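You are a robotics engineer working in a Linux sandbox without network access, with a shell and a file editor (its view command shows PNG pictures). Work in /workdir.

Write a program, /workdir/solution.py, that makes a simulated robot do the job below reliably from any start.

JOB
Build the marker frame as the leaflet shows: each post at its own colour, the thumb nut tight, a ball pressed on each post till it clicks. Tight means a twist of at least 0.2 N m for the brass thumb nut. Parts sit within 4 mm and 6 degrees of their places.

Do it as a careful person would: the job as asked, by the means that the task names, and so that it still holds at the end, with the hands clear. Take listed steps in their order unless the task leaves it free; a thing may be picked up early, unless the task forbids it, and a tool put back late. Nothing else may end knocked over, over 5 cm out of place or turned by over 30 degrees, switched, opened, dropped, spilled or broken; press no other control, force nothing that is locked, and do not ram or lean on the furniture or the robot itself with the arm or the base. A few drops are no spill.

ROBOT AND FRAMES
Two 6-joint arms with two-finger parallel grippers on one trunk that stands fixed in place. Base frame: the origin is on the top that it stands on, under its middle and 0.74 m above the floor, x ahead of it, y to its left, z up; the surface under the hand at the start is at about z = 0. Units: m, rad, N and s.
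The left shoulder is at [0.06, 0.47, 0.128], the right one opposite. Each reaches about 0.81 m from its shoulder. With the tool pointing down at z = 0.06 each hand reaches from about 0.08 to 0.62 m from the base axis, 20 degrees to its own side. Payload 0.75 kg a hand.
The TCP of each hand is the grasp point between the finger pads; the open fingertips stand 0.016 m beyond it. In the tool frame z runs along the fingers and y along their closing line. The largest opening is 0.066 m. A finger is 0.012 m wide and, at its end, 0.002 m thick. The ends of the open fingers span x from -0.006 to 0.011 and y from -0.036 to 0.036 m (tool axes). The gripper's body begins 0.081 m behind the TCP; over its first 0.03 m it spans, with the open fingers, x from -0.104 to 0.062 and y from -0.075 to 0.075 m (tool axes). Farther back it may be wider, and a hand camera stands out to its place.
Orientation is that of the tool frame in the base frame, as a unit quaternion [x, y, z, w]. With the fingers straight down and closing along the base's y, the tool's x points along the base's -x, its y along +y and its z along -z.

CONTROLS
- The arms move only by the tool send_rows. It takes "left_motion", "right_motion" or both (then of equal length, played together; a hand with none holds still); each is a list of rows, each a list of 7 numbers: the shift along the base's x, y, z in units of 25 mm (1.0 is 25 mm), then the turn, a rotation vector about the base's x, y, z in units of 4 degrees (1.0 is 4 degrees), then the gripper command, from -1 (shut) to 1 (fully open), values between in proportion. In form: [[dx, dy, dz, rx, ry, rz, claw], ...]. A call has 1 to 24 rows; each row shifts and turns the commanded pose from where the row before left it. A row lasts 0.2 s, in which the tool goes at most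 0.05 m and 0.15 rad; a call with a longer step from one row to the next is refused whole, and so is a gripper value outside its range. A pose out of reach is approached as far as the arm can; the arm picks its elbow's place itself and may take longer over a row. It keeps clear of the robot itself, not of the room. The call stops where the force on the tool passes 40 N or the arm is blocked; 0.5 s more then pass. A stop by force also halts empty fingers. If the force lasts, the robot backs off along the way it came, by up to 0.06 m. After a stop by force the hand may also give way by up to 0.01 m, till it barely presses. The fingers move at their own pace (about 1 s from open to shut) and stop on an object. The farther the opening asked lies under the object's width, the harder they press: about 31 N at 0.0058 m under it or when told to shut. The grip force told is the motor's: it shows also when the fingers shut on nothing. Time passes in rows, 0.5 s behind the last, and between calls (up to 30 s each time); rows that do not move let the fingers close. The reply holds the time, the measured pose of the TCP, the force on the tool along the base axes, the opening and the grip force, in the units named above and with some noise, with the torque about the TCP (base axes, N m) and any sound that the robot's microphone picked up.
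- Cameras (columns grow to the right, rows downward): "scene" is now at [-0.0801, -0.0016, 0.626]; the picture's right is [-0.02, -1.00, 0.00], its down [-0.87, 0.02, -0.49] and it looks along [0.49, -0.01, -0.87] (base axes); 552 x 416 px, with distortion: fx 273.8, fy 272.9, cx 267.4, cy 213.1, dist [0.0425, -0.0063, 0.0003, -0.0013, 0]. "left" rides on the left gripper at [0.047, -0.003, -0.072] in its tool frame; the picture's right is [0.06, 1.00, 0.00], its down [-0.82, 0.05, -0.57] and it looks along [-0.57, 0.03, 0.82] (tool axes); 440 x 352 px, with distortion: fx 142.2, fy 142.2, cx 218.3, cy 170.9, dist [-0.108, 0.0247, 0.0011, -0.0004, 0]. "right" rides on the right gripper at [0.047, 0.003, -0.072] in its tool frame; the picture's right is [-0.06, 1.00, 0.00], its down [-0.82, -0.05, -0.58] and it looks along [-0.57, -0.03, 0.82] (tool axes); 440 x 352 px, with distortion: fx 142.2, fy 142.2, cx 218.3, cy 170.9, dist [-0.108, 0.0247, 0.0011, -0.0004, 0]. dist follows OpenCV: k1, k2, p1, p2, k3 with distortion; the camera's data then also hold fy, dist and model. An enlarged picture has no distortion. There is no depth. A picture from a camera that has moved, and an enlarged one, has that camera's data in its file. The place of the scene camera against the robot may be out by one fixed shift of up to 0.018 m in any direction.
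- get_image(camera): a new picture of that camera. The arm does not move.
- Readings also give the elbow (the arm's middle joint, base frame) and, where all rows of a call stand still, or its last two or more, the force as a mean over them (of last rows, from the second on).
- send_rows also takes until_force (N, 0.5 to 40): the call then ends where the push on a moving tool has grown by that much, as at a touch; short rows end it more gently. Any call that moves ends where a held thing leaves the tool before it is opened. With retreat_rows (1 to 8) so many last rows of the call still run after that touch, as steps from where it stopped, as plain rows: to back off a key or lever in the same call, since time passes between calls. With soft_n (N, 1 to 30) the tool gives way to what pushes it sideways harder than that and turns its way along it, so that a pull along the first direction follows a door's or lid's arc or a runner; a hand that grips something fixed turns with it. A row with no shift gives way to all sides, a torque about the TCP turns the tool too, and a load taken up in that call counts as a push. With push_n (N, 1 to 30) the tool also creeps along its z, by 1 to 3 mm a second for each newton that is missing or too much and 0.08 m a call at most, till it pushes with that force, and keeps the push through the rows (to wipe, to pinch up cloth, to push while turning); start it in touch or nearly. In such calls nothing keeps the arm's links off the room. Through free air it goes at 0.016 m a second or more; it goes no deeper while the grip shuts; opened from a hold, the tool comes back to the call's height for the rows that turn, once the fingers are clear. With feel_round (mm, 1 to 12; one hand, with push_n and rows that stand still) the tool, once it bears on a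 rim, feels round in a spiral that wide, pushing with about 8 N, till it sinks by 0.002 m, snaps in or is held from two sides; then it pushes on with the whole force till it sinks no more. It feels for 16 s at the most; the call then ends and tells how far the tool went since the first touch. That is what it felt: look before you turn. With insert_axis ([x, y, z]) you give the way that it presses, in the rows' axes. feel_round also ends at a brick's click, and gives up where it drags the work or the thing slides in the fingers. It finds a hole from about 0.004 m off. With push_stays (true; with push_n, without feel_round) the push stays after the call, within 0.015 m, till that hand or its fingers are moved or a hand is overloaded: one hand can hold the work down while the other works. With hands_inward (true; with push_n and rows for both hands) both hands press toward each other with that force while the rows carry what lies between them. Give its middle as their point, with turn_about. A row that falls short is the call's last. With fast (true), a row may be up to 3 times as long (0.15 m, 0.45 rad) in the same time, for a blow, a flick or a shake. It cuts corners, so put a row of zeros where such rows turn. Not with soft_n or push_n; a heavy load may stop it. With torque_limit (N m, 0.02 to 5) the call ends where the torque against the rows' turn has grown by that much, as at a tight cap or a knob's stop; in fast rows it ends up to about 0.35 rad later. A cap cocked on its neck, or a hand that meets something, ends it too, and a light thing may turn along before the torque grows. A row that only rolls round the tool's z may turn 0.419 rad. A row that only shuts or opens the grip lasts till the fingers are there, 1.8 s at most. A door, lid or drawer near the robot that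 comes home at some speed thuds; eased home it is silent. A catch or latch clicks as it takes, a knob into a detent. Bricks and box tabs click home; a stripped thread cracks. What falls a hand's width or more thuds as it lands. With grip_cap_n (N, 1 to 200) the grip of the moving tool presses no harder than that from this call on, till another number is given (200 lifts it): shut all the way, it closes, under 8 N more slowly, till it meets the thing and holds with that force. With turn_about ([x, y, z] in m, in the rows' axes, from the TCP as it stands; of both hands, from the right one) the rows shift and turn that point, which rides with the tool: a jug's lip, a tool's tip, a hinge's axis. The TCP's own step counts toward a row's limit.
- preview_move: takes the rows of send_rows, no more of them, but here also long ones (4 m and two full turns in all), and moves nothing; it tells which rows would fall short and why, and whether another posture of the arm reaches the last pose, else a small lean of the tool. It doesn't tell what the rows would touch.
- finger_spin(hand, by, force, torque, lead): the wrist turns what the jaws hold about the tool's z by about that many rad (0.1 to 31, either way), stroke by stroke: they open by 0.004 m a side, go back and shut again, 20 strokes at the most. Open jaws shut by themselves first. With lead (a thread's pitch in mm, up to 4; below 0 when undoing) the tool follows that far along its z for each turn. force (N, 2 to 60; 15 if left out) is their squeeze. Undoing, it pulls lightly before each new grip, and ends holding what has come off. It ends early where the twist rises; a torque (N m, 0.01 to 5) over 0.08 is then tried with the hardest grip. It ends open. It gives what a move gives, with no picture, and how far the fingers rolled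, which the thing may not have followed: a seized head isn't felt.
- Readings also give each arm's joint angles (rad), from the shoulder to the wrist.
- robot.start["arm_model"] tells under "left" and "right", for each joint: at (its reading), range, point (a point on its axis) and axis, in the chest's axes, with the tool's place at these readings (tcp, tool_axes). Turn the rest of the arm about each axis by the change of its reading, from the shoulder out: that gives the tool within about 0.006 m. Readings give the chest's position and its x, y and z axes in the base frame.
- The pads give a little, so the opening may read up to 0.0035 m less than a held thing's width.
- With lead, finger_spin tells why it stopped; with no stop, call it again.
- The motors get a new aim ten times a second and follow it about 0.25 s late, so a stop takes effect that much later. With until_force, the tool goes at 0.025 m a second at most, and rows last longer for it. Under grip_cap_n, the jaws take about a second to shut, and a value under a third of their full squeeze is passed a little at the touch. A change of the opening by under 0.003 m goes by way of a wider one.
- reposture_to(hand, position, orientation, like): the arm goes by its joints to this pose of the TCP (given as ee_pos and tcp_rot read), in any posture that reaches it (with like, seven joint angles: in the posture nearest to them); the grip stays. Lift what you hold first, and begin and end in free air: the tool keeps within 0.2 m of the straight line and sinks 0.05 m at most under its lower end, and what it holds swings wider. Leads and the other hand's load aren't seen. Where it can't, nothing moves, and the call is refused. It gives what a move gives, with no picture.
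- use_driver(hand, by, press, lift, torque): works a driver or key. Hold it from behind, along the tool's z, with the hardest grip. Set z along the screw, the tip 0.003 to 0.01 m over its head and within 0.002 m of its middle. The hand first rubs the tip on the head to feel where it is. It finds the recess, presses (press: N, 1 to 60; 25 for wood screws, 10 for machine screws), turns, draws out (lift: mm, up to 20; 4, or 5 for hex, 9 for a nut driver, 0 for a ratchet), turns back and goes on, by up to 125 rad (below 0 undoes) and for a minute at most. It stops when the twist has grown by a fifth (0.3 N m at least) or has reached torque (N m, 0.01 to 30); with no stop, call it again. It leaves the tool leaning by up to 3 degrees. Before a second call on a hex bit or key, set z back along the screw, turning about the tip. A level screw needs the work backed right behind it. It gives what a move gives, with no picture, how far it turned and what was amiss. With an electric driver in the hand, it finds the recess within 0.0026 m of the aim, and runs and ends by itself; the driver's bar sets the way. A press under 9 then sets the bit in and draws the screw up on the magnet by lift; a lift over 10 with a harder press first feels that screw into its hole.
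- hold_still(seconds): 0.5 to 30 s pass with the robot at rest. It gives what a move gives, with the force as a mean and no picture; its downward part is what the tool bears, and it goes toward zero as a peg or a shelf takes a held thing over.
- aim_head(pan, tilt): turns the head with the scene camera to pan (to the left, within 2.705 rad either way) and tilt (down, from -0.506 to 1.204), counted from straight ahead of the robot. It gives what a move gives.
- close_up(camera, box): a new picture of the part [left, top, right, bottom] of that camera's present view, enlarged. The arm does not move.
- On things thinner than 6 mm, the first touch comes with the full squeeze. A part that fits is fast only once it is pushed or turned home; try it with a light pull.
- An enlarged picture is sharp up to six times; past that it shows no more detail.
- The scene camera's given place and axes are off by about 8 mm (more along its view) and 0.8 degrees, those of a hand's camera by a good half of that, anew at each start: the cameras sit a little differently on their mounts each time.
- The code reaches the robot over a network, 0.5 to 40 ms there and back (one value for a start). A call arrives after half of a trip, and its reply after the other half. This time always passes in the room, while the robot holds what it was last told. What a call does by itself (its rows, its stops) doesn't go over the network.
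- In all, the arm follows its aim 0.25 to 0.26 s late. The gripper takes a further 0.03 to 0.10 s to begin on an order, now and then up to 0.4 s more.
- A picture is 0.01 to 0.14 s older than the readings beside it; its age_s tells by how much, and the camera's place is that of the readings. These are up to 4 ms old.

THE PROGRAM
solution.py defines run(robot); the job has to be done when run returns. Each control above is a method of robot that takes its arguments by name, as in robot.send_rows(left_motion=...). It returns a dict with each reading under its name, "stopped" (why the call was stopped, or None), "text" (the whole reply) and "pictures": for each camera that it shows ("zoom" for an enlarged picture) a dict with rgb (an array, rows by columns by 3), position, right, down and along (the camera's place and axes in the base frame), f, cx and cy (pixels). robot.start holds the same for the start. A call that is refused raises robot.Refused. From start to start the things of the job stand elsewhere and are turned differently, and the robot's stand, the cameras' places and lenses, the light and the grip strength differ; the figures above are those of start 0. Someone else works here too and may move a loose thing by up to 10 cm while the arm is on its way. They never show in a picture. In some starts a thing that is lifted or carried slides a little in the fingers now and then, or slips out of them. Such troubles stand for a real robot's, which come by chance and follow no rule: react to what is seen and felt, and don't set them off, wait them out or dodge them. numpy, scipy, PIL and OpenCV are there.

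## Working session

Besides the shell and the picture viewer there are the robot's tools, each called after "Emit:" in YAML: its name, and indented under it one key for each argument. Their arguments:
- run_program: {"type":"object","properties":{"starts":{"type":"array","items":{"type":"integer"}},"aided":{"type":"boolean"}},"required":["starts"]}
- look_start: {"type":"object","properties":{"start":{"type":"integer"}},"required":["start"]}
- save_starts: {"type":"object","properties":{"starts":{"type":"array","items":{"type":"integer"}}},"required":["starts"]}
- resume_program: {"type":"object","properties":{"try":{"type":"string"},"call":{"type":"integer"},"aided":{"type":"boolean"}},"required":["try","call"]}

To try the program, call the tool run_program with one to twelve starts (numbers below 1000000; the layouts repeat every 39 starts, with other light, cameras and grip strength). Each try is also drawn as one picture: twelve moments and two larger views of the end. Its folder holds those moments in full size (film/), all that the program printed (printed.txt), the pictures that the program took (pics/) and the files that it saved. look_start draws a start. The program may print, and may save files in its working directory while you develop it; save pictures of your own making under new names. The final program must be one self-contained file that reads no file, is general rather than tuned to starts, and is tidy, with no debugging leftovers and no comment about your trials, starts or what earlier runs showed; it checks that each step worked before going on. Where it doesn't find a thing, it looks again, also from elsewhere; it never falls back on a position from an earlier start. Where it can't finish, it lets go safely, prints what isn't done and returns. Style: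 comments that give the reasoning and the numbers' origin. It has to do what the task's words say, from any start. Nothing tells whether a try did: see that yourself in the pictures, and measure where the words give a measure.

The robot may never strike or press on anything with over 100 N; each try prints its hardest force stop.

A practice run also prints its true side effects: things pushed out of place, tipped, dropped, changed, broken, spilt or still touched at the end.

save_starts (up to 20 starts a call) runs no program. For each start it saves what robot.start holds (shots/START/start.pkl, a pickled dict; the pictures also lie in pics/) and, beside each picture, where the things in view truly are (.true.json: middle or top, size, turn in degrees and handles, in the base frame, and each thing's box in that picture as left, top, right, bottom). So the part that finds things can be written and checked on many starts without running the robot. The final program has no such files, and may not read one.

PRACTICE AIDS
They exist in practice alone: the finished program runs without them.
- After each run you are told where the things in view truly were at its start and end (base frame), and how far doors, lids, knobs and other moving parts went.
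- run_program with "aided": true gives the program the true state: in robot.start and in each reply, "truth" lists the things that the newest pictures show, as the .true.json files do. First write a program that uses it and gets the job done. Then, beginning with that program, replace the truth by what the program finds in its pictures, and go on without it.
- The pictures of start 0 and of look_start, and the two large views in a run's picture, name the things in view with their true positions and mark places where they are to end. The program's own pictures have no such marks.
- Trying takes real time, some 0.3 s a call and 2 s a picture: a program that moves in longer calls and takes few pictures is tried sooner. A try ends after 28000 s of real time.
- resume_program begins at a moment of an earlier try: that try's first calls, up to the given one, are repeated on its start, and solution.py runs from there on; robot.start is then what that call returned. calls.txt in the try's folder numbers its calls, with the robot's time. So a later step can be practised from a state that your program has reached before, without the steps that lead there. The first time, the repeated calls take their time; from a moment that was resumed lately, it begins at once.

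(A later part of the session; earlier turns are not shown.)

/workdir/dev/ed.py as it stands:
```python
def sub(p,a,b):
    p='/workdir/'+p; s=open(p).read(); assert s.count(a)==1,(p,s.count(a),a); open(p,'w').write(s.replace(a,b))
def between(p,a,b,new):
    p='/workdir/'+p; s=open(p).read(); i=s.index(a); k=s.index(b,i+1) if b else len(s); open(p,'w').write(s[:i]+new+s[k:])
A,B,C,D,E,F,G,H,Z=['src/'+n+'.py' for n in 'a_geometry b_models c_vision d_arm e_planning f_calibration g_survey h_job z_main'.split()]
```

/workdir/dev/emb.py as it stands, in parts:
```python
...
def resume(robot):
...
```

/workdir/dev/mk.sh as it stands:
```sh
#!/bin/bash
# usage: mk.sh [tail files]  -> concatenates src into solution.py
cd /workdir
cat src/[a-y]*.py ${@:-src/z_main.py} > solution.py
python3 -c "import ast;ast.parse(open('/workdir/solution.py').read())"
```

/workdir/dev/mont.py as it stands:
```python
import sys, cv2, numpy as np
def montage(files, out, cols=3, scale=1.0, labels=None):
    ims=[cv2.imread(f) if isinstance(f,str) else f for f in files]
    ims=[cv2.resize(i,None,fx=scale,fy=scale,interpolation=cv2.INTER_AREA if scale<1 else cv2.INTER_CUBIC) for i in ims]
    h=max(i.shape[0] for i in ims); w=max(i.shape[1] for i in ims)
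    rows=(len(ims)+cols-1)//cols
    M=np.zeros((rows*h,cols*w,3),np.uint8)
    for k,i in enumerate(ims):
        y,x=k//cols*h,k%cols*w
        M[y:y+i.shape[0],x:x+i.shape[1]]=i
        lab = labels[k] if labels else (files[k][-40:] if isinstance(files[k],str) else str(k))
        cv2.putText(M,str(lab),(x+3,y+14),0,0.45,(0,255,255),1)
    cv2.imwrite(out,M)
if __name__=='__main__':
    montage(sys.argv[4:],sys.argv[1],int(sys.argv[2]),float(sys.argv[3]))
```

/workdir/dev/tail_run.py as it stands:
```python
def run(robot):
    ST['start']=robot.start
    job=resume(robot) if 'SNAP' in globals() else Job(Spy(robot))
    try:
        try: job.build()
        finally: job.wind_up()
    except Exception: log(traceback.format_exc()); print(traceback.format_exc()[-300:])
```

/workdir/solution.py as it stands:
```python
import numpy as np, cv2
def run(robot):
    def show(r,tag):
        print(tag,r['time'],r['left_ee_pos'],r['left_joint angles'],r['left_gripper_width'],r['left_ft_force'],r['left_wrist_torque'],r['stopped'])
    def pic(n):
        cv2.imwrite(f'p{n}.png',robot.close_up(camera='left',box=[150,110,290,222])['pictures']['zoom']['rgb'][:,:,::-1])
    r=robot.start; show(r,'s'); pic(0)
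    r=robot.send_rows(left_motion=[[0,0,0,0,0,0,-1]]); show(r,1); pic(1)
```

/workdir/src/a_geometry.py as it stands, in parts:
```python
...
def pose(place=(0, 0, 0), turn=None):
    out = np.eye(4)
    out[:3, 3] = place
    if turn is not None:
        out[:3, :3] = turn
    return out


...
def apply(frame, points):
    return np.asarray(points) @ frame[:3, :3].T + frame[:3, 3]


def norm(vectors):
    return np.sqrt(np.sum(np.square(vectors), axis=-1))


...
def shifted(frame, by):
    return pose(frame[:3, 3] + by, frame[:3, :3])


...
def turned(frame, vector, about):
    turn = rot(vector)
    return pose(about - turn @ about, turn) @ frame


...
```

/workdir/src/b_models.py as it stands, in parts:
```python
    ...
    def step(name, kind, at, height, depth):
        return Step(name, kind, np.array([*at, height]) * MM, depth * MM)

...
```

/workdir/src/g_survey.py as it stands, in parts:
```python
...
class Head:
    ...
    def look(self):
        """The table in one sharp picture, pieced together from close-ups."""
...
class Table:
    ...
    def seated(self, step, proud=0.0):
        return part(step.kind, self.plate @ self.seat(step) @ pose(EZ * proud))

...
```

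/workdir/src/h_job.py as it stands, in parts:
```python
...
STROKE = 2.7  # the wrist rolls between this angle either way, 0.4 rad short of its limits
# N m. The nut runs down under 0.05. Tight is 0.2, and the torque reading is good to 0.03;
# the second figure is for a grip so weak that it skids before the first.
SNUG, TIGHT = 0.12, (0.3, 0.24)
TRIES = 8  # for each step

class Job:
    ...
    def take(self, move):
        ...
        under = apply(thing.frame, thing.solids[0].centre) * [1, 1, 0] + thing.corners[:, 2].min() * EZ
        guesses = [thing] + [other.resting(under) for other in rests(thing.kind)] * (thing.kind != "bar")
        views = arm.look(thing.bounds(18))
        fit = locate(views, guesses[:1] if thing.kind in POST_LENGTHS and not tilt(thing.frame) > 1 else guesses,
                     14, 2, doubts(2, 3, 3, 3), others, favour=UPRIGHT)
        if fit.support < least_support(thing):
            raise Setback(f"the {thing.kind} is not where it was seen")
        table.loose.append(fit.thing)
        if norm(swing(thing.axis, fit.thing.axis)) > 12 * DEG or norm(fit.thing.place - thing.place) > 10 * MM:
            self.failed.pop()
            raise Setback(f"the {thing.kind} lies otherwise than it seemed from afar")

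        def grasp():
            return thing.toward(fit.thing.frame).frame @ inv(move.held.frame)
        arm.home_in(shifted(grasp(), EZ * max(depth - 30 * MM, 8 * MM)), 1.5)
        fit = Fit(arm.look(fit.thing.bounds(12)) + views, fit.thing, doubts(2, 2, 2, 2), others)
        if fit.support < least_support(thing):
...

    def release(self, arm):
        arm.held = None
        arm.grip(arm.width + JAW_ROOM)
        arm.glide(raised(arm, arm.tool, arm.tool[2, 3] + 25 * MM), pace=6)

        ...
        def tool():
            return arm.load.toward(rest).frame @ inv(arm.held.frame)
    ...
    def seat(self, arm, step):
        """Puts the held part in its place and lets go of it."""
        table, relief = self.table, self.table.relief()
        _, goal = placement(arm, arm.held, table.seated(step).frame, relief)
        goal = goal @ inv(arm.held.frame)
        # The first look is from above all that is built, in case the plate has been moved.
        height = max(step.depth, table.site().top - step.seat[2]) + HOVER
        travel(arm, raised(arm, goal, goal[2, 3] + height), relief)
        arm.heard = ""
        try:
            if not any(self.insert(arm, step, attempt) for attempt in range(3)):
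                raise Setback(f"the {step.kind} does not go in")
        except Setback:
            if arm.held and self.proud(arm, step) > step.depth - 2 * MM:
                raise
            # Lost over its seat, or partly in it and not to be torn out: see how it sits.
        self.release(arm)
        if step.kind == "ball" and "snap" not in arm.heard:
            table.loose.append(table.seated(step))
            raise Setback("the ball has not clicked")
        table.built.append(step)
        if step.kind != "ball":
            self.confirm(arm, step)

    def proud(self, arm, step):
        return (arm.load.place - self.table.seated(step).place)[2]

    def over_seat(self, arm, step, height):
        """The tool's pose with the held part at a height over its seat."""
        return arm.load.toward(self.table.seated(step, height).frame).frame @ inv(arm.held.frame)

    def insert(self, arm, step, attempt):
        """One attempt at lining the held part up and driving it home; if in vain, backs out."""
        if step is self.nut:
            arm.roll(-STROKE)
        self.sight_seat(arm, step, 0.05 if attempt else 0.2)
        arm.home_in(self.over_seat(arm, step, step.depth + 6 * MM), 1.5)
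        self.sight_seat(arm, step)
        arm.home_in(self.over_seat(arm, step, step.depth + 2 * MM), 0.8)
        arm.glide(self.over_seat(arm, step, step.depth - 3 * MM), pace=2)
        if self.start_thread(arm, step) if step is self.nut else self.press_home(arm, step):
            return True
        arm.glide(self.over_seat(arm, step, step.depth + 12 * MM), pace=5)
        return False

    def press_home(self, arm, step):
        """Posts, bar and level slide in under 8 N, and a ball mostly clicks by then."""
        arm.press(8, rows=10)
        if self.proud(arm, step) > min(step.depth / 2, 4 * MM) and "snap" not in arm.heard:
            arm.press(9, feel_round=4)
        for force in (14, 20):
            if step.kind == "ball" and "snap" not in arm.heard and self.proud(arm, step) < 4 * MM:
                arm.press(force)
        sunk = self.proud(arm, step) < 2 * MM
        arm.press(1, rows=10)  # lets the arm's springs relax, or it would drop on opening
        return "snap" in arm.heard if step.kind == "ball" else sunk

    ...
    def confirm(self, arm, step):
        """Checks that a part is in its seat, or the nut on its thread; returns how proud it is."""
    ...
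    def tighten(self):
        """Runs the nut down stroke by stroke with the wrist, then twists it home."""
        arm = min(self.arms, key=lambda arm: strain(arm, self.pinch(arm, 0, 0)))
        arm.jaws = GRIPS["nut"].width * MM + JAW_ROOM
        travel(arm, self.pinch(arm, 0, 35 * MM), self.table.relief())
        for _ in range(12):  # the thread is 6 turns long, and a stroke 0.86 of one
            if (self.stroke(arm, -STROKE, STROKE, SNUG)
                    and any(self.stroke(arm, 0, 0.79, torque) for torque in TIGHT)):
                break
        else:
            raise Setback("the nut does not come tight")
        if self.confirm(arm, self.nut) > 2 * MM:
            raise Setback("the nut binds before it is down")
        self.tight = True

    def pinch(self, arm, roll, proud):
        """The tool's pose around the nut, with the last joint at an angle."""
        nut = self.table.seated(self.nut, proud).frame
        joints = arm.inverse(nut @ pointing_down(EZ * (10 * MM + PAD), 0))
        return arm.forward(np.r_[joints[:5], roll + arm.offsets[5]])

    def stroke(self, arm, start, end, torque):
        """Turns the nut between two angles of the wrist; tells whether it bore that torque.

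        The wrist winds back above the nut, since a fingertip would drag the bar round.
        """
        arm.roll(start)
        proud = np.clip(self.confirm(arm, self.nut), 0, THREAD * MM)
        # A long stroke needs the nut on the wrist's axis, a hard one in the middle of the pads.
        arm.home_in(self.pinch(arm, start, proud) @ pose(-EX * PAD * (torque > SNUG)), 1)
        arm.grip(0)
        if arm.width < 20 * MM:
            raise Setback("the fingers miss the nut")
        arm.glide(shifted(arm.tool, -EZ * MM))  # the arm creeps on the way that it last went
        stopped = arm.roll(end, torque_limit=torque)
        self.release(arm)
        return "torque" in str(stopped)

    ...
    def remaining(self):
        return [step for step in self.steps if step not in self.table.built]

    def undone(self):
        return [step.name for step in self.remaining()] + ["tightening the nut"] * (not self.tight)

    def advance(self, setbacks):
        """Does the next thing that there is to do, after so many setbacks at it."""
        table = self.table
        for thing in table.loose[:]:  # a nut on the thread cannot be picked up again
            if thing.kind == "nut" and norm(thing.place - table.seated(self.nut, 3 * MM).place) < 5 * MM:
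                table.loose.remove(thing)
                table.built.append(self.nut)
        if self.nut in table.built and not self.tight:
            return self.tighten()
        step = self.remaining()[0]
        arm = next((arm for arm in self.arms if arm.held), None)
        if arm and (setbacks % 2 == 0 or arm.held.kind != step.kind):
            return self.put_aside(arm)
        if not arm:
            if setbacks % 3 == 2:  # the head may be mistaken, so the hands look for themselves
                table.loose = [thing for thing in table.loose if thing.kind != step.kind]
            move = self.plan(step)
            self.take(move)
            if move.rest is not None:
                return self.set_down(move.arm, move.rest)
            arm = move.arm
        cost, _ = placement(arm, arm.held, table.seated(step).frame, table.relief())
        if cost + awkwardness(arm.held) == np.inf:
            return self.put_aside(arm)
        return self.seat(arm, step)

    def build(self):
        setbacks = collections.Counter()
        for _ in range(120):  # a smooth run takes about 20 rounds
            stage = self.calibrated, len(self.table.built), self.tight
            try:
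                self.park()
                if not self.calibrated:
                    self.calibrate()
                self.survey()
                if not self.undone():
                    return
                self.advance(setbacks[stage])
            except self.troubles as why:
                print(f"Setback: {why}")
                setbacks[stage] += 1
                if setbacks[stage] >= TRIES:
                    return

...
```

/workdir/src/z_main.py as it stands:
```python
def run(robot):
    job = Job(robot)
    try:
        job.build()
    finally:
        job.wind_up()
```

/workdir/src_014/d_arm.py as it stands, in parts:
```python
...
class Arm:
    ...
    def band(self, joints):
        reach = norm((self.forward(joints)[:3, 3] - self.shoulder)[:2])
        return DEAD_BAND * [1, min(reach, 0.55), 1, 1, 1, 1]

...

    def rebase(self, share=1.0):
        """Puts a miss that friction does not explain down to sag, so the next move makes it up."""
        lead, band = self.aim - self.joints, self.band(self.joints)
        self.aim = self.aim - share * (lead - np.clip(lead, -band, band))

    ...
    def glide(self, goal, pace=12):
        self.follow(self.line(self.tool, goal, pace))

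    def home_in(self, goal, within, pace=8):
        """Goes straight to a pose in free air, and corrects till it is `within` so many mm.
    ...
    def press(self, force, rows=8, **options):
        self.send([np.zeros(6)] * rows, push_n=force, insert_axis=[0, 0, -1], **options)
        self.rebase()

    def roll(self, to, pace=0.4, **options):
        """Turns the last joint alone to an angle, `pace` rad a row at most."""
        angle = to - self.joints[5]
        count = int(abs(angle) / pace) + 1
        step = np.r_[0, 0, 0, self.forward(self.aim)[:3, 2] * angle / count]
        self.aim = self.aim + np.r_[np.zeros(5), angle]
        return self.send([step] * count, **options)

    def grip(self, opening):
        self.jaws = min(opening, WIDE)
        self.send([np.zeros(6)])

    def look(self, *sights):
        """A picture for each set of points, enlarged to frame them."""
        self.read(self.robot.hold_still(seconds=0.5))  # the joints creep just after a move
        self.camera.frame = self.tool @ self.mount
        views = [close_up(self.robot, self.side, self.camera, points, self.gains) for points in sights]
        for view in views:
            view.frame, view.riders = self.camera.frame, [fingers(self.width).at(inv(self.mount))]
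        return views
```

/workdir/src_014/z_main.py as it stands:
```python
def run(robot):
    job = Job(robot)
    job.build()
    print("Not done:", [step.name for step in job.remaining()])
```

Emit:
resume_program:
  try: "020_start2"
  call: 953

```text
start 2: the program ran to its end; ended at 1029 s after 3 calls; force stops 0; side effects: mf nut is still touched; picture: runs/021_start2/film.png
truly, at the start (base frame, m): marker plate middle [0.286, 0.047, 0.055], turned -95.0 degrees; bubble level middle [0.363, 0.238, 0.009], turned -103.0 degrees; cross bar middle [0.419, -0.196, 0.015], turned -72.0 degrees; medium blue post middle [0.19, 0.303, 0.04], turned -80.0 degrees; short yellow post middle [0.182, 0.347, 0.03], turned -80.0 degrees; long red post middle [0.286, 0.275, 0.05], turned -80.0 degrees; medium blue post middle [0.278, 0.319, 0.04], turned -80.0 degrees; short yellow post middle [0.198, 0.259, 0.03], turned -80.0 degrees; long red post middle [0.27, 0.363, 0.05], turned -80.0 degrees; brass thumb nut middle [0.195, -0.327, 0.013], turned 175.0 degrees; marker ball middle [0.105, 0.026, 0.015], turned 20.0 degrees; marker ball middle [0.065, -0.156, 0.015], turned 115.0 degrees; marker ball middle [0.099, -0.27, 0.015], turned -152.0 degrees; marker ball middle [0.27, -0.132, 0.025], turned -93.0 degrees; marker ball middle [0.267, -0.182, 0.025], turned -93.0 degrees; marker ball middle [0.264, -0.232, 0.025], turned -93.0 degrees
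truly, at the end (base frame, m): marker plate middle [0.286, 0.047, 0.055], turned -95.0 degrees; bubble level middle [0.28, -0.015, 0.023], turned -169.0 degrees; cross bar middle [0.284, 0.028, 0.099], turned -95.0 degrees; medium blue post middle [0.245, 0.126, 0.05], turned -56.0 degrees; short yellow post middle [0.18, 0.349, 0.03], turned -80.0 degrees; long red post middle [0.341, 0.117, 0.06], turned -81.0 degrees; medium blue post middle [0.333, 0.042, 0.05], turned -20.0 degrees; short yellow post middle [0.231, -0.024, 0.04], turned -82.0 degrees; long red post middle [0.268, 0.365, 0.05], turned -80.0 degrees; brass thumb nut middle [0.286, 0.047, 0.103], turned -107.0 degrees; marker ball middle [0.341, 0.117, 0.114], turned 45.0 degrees; marker ball middle [0.065, -0.156, 0.015], turned 115.0 degrees; marker ball middle [0.099, -0.27, 0.015], turned -152.0 degrees; marker ball middle [0.333, 0.042, 0.094], turned -114.0 degrees; marker ball middle [0.231, -0.024, 0.074], turned -68.0 degrees; marker ball middle [0.245, 0.126, 0.094], turned -24.0 degrees
s 1027.7 [0.2946, 0.0534, 0.1252] [1.044, 0.471, 0.0, 1.244, 0.035, 1.466, -0.017] 0.0374 [1.6, -1.3, 17.9] [0.07, 0.49, -0.07] None
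1 1029.1 [0.3, 0.0548, 0.1259] [1.037, 0.468, 0.0, 1.25, 0.023, 1.452, -0.012] 0.0 [1.5, 0.9, 15.6] [0.21, 0.0, -0.05] None
```

```bash
cd /workdir; python3 dev/mont.py view/a.png 3 1 runs/021_start2/p[0-9].png runs/015_start2/p0.png
```

```text
(no output)
```

View /workdir/view/a.png

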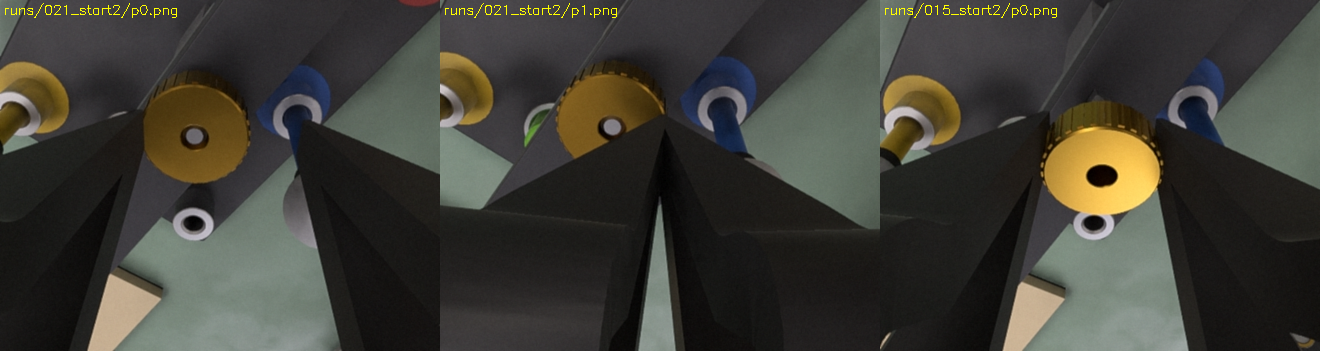

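```bash
cd /workdir/dev && python3 - <<'E'
from ed import *
sub(D,'''    def rebase(self, share=1.0):''','''    def rebase(self, share=1.0, scatter=0.0):''')
sub(D,'''        lead, band = self.aim - self.joints, self.band(self.joints)
''','''        lead, band = self.aim - self.joints, self.band(self.joints) + scatter
''')
sub(D,'''creep just after a move
''','''creep just after a move
        self.rebase(scatter=2e-3)
''')
sub(H,'''> 12 * DEG or norm(fit.thing.place - thing.place) > 10 * MM:''','''> 12 * DEG:''')
sub(H,'''            if not any(self.insert(arm, step, attempt) for attempt in range(3)):''','''            if not any(self.insert(arm, step, attempt) for attempt in range(len(AIMS))):''')
sub(H,'''        arm.home_in(self.over_seat(arm, step, step.depth + 2 * MM), 0.8)
        arm.glide(self.over_seat(arm, step, step.depth - 3 * MM), pace=2)
''','''        aside = arm.tool[:3, :2] @ AIMS[attempt] * [MM, MM, 0]
        arm.home_in(shifted(self.over_seat(arm, step, step.depth + 2 * MM), aside), 0.8)
        arm.glide(shifted(self.over_seat(arm, step, step.depth - 3 * MM), aside), pace=2)
''')
sub(H,'''        if self.proud(arm, step) > min(step.depth / 2, 4 * MM) and "snap" not in arm.heard:
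            arm.press(9, feel_round=4)
''','''        if step.kind in ("level", "bar"):  # feeling round would swing the others in the fingers
            if self.proud(arm, step) > 2 * MM:
                arm.press(9, feel_round=3)
        elif 2 * MM < self.proud(arm, step) < step.depth - 3 * MM:
            arm.press(10, rows=10)
''')
sub(H,'''TRIES = 8''','''# Where each attempt at a seat aims, in mm along the tool's x and y. A part enters from about
# 1.5 mm off, and the camera judges x worst, since it looks partly along it.
AIMS = [(0, 0), (0, 0), (1.5, 0), (-1.5, 0), (0, 1.2), (0, -1.2)]
TRIES = 8''')
E
cd .. && ls runs/020_start2/s0*.pkl | head -3 && python3 dev/emb.py $(ls runs/020_start2/s0*.pkl | head -1) && cat > dev/t8.py <<'E'
def run(robot):
    j=resume(robot); arm=j.arms[0]; t=j.table; t.loose=[x for x in t.loose if x.kind!='nut']; t.built.append(j.nut)
    arm.jaws=.04; arm.glide(shifted(arm.tool,EZ*.02))
    def yaw(): return [x['yaw'] for x in robot.get_image(camera='left')['truth'] if 'nut' in x['name']][0]
    def tw(x,h,a,lim,pace=.4):
        arm.roll(0); arm.rebase(); arm.home_in(j.pinch(arm,0,(h-10)*MM)@pose(-EX*x*MM),1); arm.grip(0)
        p=apply(inv(arm.tool),t.seated(j.nut).place)*1000
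        s=arm.roll(a,pace,**({'torque_limit':lim} if lim else {})); w=arm.width; arm.width=.025; j.release(arm); arm.rebase(); return p,bool(s),w,yaw()
    j.confirm(arm,j.nut)
    for k in 2*[(2.5,10,.79,.3),(2.5,10,.79,0),(2.5,8,.79,.3),(2.5,8,.79,0),(2.5,8,1.19,.3),(1,8,.79,.3)]:
        y=yaw()
        for _ in range(3):
            if y<-102: y=tw(2.5,8,-.39,0)[-1]
        print(k,y,*tw(*k)); j.confirm(arm,j.nut)
E
dev/mk.sh dev/hook.py dev/_snap.py dev/t8.py
```

```text
runs/020_start2/s0016.pkl
runs/020_start2/s0137.pkl
runs/020_start2/s0196.pkl
```

Emit:
resume_program:
  try: "020_start2"
  call: 953
  aided: true

```text
start 2: the program ran to its end; ended at 1261 s after 282 calls; force stops 0; side effects: none; picture: runs/022_start2/film.png
truly, at the start (base frame, m): marker plate middle [0.286, 0.047, 0.055], turned -95.0 degrees; bubble level middle [0.363, 0.238, 0.009], turned -103.0 degrees; cross bar middle [0.419, -0.196, 0.015], turned -72.0 degrees; medium blue post middle [0.19, 0.303, 0.04], turned -80.0 degrees; short yellow post middle [0.182, 0.347, 0.03], turned -80.0 degrees; long red post middle [0.286, 0.275, 0.05], turned -80.0 degrees; medium blue post middle [0.278, 0.319, 0.04], turned -80.0 degrees; short yellow post middle [0.198, 0.259, 0.03], turned -80.0 degrees; long red post middle [0.27, 0.363, 0.05], turned -80.0 degrees; brass thumb nut middle [0.195, -0.327, 0.013], turned 175.0 degrees; marker ball middle [0.105, 0.026, 0.015], turned 20.0 degrees; marker ball middle [0.065, -0.156, 0.015], turned 115.0 degrees; marker ball middle [0.099, -0.27, 0.015], turned -152.0 degrees; marker ball middle [0.27, -0.132, 0.025], turned -93.0 degrees; marker ball middle [0.267, -0.182, 0.025], turned -93.0 degrees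; marker ball middle [0.264, -0.232, 0.025], turned -93.0 degrees
truly, at the end (base frame, m): marker plate middle [0.286, 0.047, 0.055], turned -95.0 degrees; bubble level middle [0.28, -0.015, 0.023], turned -169.0 degrees; cross bar middle [0.284, 0.028, 0.099], turned -95.0 degrees; medium blue post middle [0.245, 0.126, 0.05], turned -56.0 degrees; short yellow post middle [0.18, 0.349, 0.03], turned -80.0 degrees; long red post middle [0.341, 0.117, 0.06], turned -81.0 degrees; medium blue post middle [0.333, 0.042, 0.05], turned -20.0 degrees; short yellow post middle [0.231, -0.024, 0.04], turned -82.0 degrees; long red post middle [0.268, 0.365, 0.05], turned -80.0 degrees; brass thumb nut middle [0.286, 0.047, 0.103], turned -108.0 degrees; marker ball middle [0.341, 0.117, 0.114], turned 45.0 degrees; marker ball middle [0.065, -0.156, 0.015], turned 115.0 degrees; marker ball middle [0.099, -0.27, 0.015], turned -152.0 degrees; marker ball middle [0.333, 0.042, 0.094], turned -114.0 degrees; marker ball middle [0.231, -0.024, 0.074], turned -68.0 degrees; marker ball middle [0.245, 0.126, 0.094], turned -24.0 degrees
(2.5, 10, 0.79, 0.3) -87.0 [ 2.  -0.4 20.6] False 0.0252 -107.0
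(2.5, 10, 0.79, 0) -88.0 [ 2.4 -0.6 21.2] False 0.0252 -107.0
(2.5, 8, 0.79, 0.3) -88.0 [ 0.5 -0.6 16.9] False 0.0252 -107.0
(2.5, 8, 0.79, 0) -87.0 [ 3.1 -0.3 19.4] False 0.0252 -107.0
(2.5, 8, 1.19, 0.3) -88.0 [ 2.4 -0.5 17.3] False 0.0252 -106.0
(1, 8, 0.79, 0.3) -87.0 [ 1.7 -0.6 19.7] False 0.0252 -107.0
(2.5, 10, 0.79, 0.3) -87.0 [ 2.9 -0.5 20.3] False 0.0252 -108.0
(2.5, 10, 0.79, 0) -87.0 [ 2.7 -0.6 20.3] False 0.0252 -108.0
(2.5, 8, 0.79, 0.3) -88.0 [ 2.1 -0.7 17.7] False 0.0252 -106.0
(2.5, 8, 0.79, 0) -87.0 [ 2.3 -0.6 19.5] False 0.0252 -107.0
(2.5, 8, 1.19, 0.3) -88.0 [ 2.6 -0.4 18.4] False 0.0248 -107.0
(1, 8, 0.79, 0.3) -88.0 [ 0.9 -0.6 19.5] False 0.0252 -108.0
```

```bash
cd /workdir && cat > dev/t8.py <<'E'
def run(robot):
    j=resume(robot); arm=j.arms[0]; t=j.table; t.loose=[x for x in t.loose if x.kind!='nut']; t.built.append(j.nut)
    arm.jaws=.04; arm.glide(shifted(arm.tool,EZ*.02))
    def yaw(): return [x['yaw'] for x in robot.get_image(camera='left')['truth'] if 'nut' in x['name']][0]
    def tw(x=2.5,y=0,h=9,a=.79,r0=0,pace=.4,lean=0,dz=0,wait=0,**k):
        arm.roll(r0); arm.rebase(); g=j.pinch(arm,r0,(h-10)*MM)@pose(-EX*x*MM-EY*y*MM); g=turned(g,g[:3,1]*lean*DEG,apply(g,PAD)); arm.home_in(g,1); arm.grip(0)
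        if dz: arm.glide(shifted(arm.tool,EZ*dz*MM))
        if wait: robot.hold_still(seconds=wait)
        p=apply(inv(arm.tool),t.seated(j.nut).place)*1000
        s=arm.roll(r0+a,pace,**k); w=arm.width; arm.width=.025; j.release(arm); arm.rebase(); return p,w,yaw()
    j.confirm(arm,j.nut)
    for k in [dict(),dict(r0=.13),dict(r0=.26),dict(r0=.39),dict(wait=2),dict(x=-1),dict(x=5),dict(x=7),dict(y=3),dict(y=-3),dict(h=6),dict(h=13),dict(lean=12),dict(lean=-12),dict(dz=-4),dict(a=.89,pace=.45,fast=True),dict(grip_cap_n=200),dict(push_n=8)]:
        y=yaw()
        for _ in range(2):
            if y<-112: y=tw(a=-.39)[-1]
        print(k,y,*tw(**k)); j.confirm(arm,j.nut)
E
dev/mk.sh dev/hook.py dev/_snap.py dev/t8.py
```

```text
(no output)
```

Emit:
resume_program:
  try: "020_start2"
  call: 953
  aided: true

```text
start 2: the program ran to its end; ended at 1349 s after 396 calls; force stops 0; side effects: none; picture: runs/023_start2/film.png
truly, at the start (base frame, m): marker plate middle [0.286, 0.047, 0.055], turned -95.0 degrees; bubble level middle [0.363, 0.238, 0.009], turned -103.0 degrees; cross bar middle [0.419, -0.196, 0.015], turned -72.0 degrees; medium blue post middle [0.19, 0.303, 0.04], turned -80.0 degrees; short yellow post middle [0.182, 0.347, 0.03], turned -80.0 degrees; long red post middle [0.286, 0.275, 0.05], turned -80.0 degrees; medium blue post middle [0.278, 0.319, 0.04], turned -80.0 degrees; short yellow post middle [0.198, 0.259, 0.03], turned -80.0 degrees; long red post middle [0.27, 0.363, 0.05], turned -80.0 degrees; brass thumb nut middle [0.195, -0.327, 0.013], turned 175.0 degrees; marker ball middle [0.105, 0.026, 0.015], turned 20.0 degrees; marker ball middle [0.065, -0.156, 0.015], turned 115.0 degrees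; marker ball middle [0.099, -0.27, 0.015], turned -152.0 degrees; marker ball middle [0.27, -0.132, 0.025], turned -93.0 degrees; marker ball middle [0.267, -0.182, 0.025], turned -93.0 degrees; marker ball middle [0.264, -0.232, 0.025], turned -93.0 degrees
truly, at the end (base frame, m): marker plate middle [0.286, 0.047, 0.055], turned -96.0 degrees; bubble level middle [0.28, -0.015, 0.023], turned -169.0 degrees; cross bar middle [0.284, 0.028, 0.099], turned -95.0 degrees; medium blue post middle [0.245, 0.126, 0.05], turned -56.0 degrees; short yellow post middle [0.18, 0.349, 0.03], turned -80.0 degrees; long red post middle [0.341, 0.117, 0.06], turned -81.0 degrees; medium blue post middle [0.333, 0.042, 0.05], turned -20.0 degrees; short yellow post middle [0.231, -0.024, 0.04], turned -82.0 degrees; long red post middle [0.268, 0.365, 0.05], turned -80.0 degrees; brass thumb nut middle [0.286, 0.047, 0.103], turned -114.0 degrees; marker ball middle [0.341, 0.117, 0.114], turned 45.0 degrees; marker ball middle [0.065, -0.156, 0.015], turned 115.0 degrees; marker ball middle [0.099, -0.27, 0.015], turned -152.0 degrees; marker ball middle [0.333, 0.042, 0.094], turned -114.0 degrees; marker ball middle [0.231, -0.024, 0.074], turned -68.0 degrees; marker ball middle [0.245, 0.126, 0.094], turned -24.0 degrees
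{} -107.0 [ 3.4 -0.2 21.1] 0.0252 -107.0
{'r0': 0.13} -107.0 [ 2.9 -0.6 19.4] 0.0248 -107.0
{'r0': 0.26} -107.0 [ 1.9 -0.6 20.5] 0.0248 -108.0
{'r0': 0.39} -108.0 [ 1.6 -0.6 19.6] 0.0244 -108.0
{'wait': 2} -108.0 [ 2.3 -0.6 19.9] 0.0252 -108.0
{'x': -1} -108.0 [-2.8 -0.6 18.3] 0.0222 -111.0
{'x': 5} -111.0 [ 4.9 -0.4 18.4] 0.0252 -111.0
{'x': 7} -111.0 [ 7.3 -0.6 19.8] 0.0244 -111.0
{'y': 3} -111.0 [ 2.1 -0.6 19.6] 0.0252 -111.0
{'y': -3} -111.0 [ 2.8 -0.5 18.6] 0.0252 -111.0
{'h': 6} -111.0 [ 2.5 -0.4 16.8] 0.0248 -114.0
{'h': 13} -114.0 [ 2.5 -0.7 23.3] 0.0248 -114.0
{'lean': 12} -114.0 [ 0.9 -0.6 19.8] 0.0255 -114.0
{'lean': -12} -114.0 [ 3.4 -0.4 19.6] 0.0255 -115.0
{'dz': -4} -115.0 [ 2.6 -0.5 18.9] 0.0255 -115.0
{'a': 0.89, 'pace': 0.45, 'fast': True} -114.0 [ 3.4 -0.8 19.3] 0.0252 -114.0
{'grip_cap_n': 200} -114.0 [ 2.7 -0.7 20.3] 0.0248 -114.0
{'push_n': 8} -114.0 [ 3.2 -0.8 20.4] 0.0248 -114.0
```

```bash
cd /workdir/dev && python3 - <<'E'
from ed import *
between(H,'# N m. The nut runs down','# Where each attempt','''# Twists in N m: that the nut is down (it runs at 0.03), the most that it is given, and the one
# that it has to bear afterwards. The pads skid at about 0.01 for each newton of grip.
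SNUG, FIRM, TIGHT = 0.12, 0.35, 0.22
''')
sub(H,'''            if (self.stroke(arm, -STROKE, STROKE, SNUG)
                    and any(self.stroke(arm, 0, 0.79, torque) for torque in TIGHT)):
''','''            if self.stroke(arm, -STROKE, STROKE, SNUG) and (
                    self.stroke(arm, 0, 0.79, FIRM) or self.stroke(arm, 0, 0.7, TIGHT, pace=0.04)):
''')
sub(H,"def stroke(self, arm, start, end, torque):","def stroke(self, arm, start, end, torque, pace=0.4):")
sub(H,"stopped = arm.roll(end, torque_limit=torque)","stopped = arm.roll(end, pace, torque_limit=torque)")
sub(H,"if self.nut in table.built and not self.tight:","if table.built[-1:] == [self.nut] and not self.tight and setbacks < TRIES / 2:")
sub(H,"                if not self.undone():","                if not self.remaining():")
sub(H,"        arm.grip(arm.width + JAW_ROOM)\n","        arm.grip(max(arm.width, least) + JAW_ROOM)\n")
sub(H,"    def release(self, arm):\n","    def release(self, arm, least=0.0):\n")
sub(H,'''torque_limit=torque)
        self.release(arm)''','''torque_limit=torque)
        self.release(arm, GRIPS["nut"].width * MM)''')
E
cd ..
dev/mk.sh dev/hook.py dev/tail_run.py
```

```text
(no output)
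```

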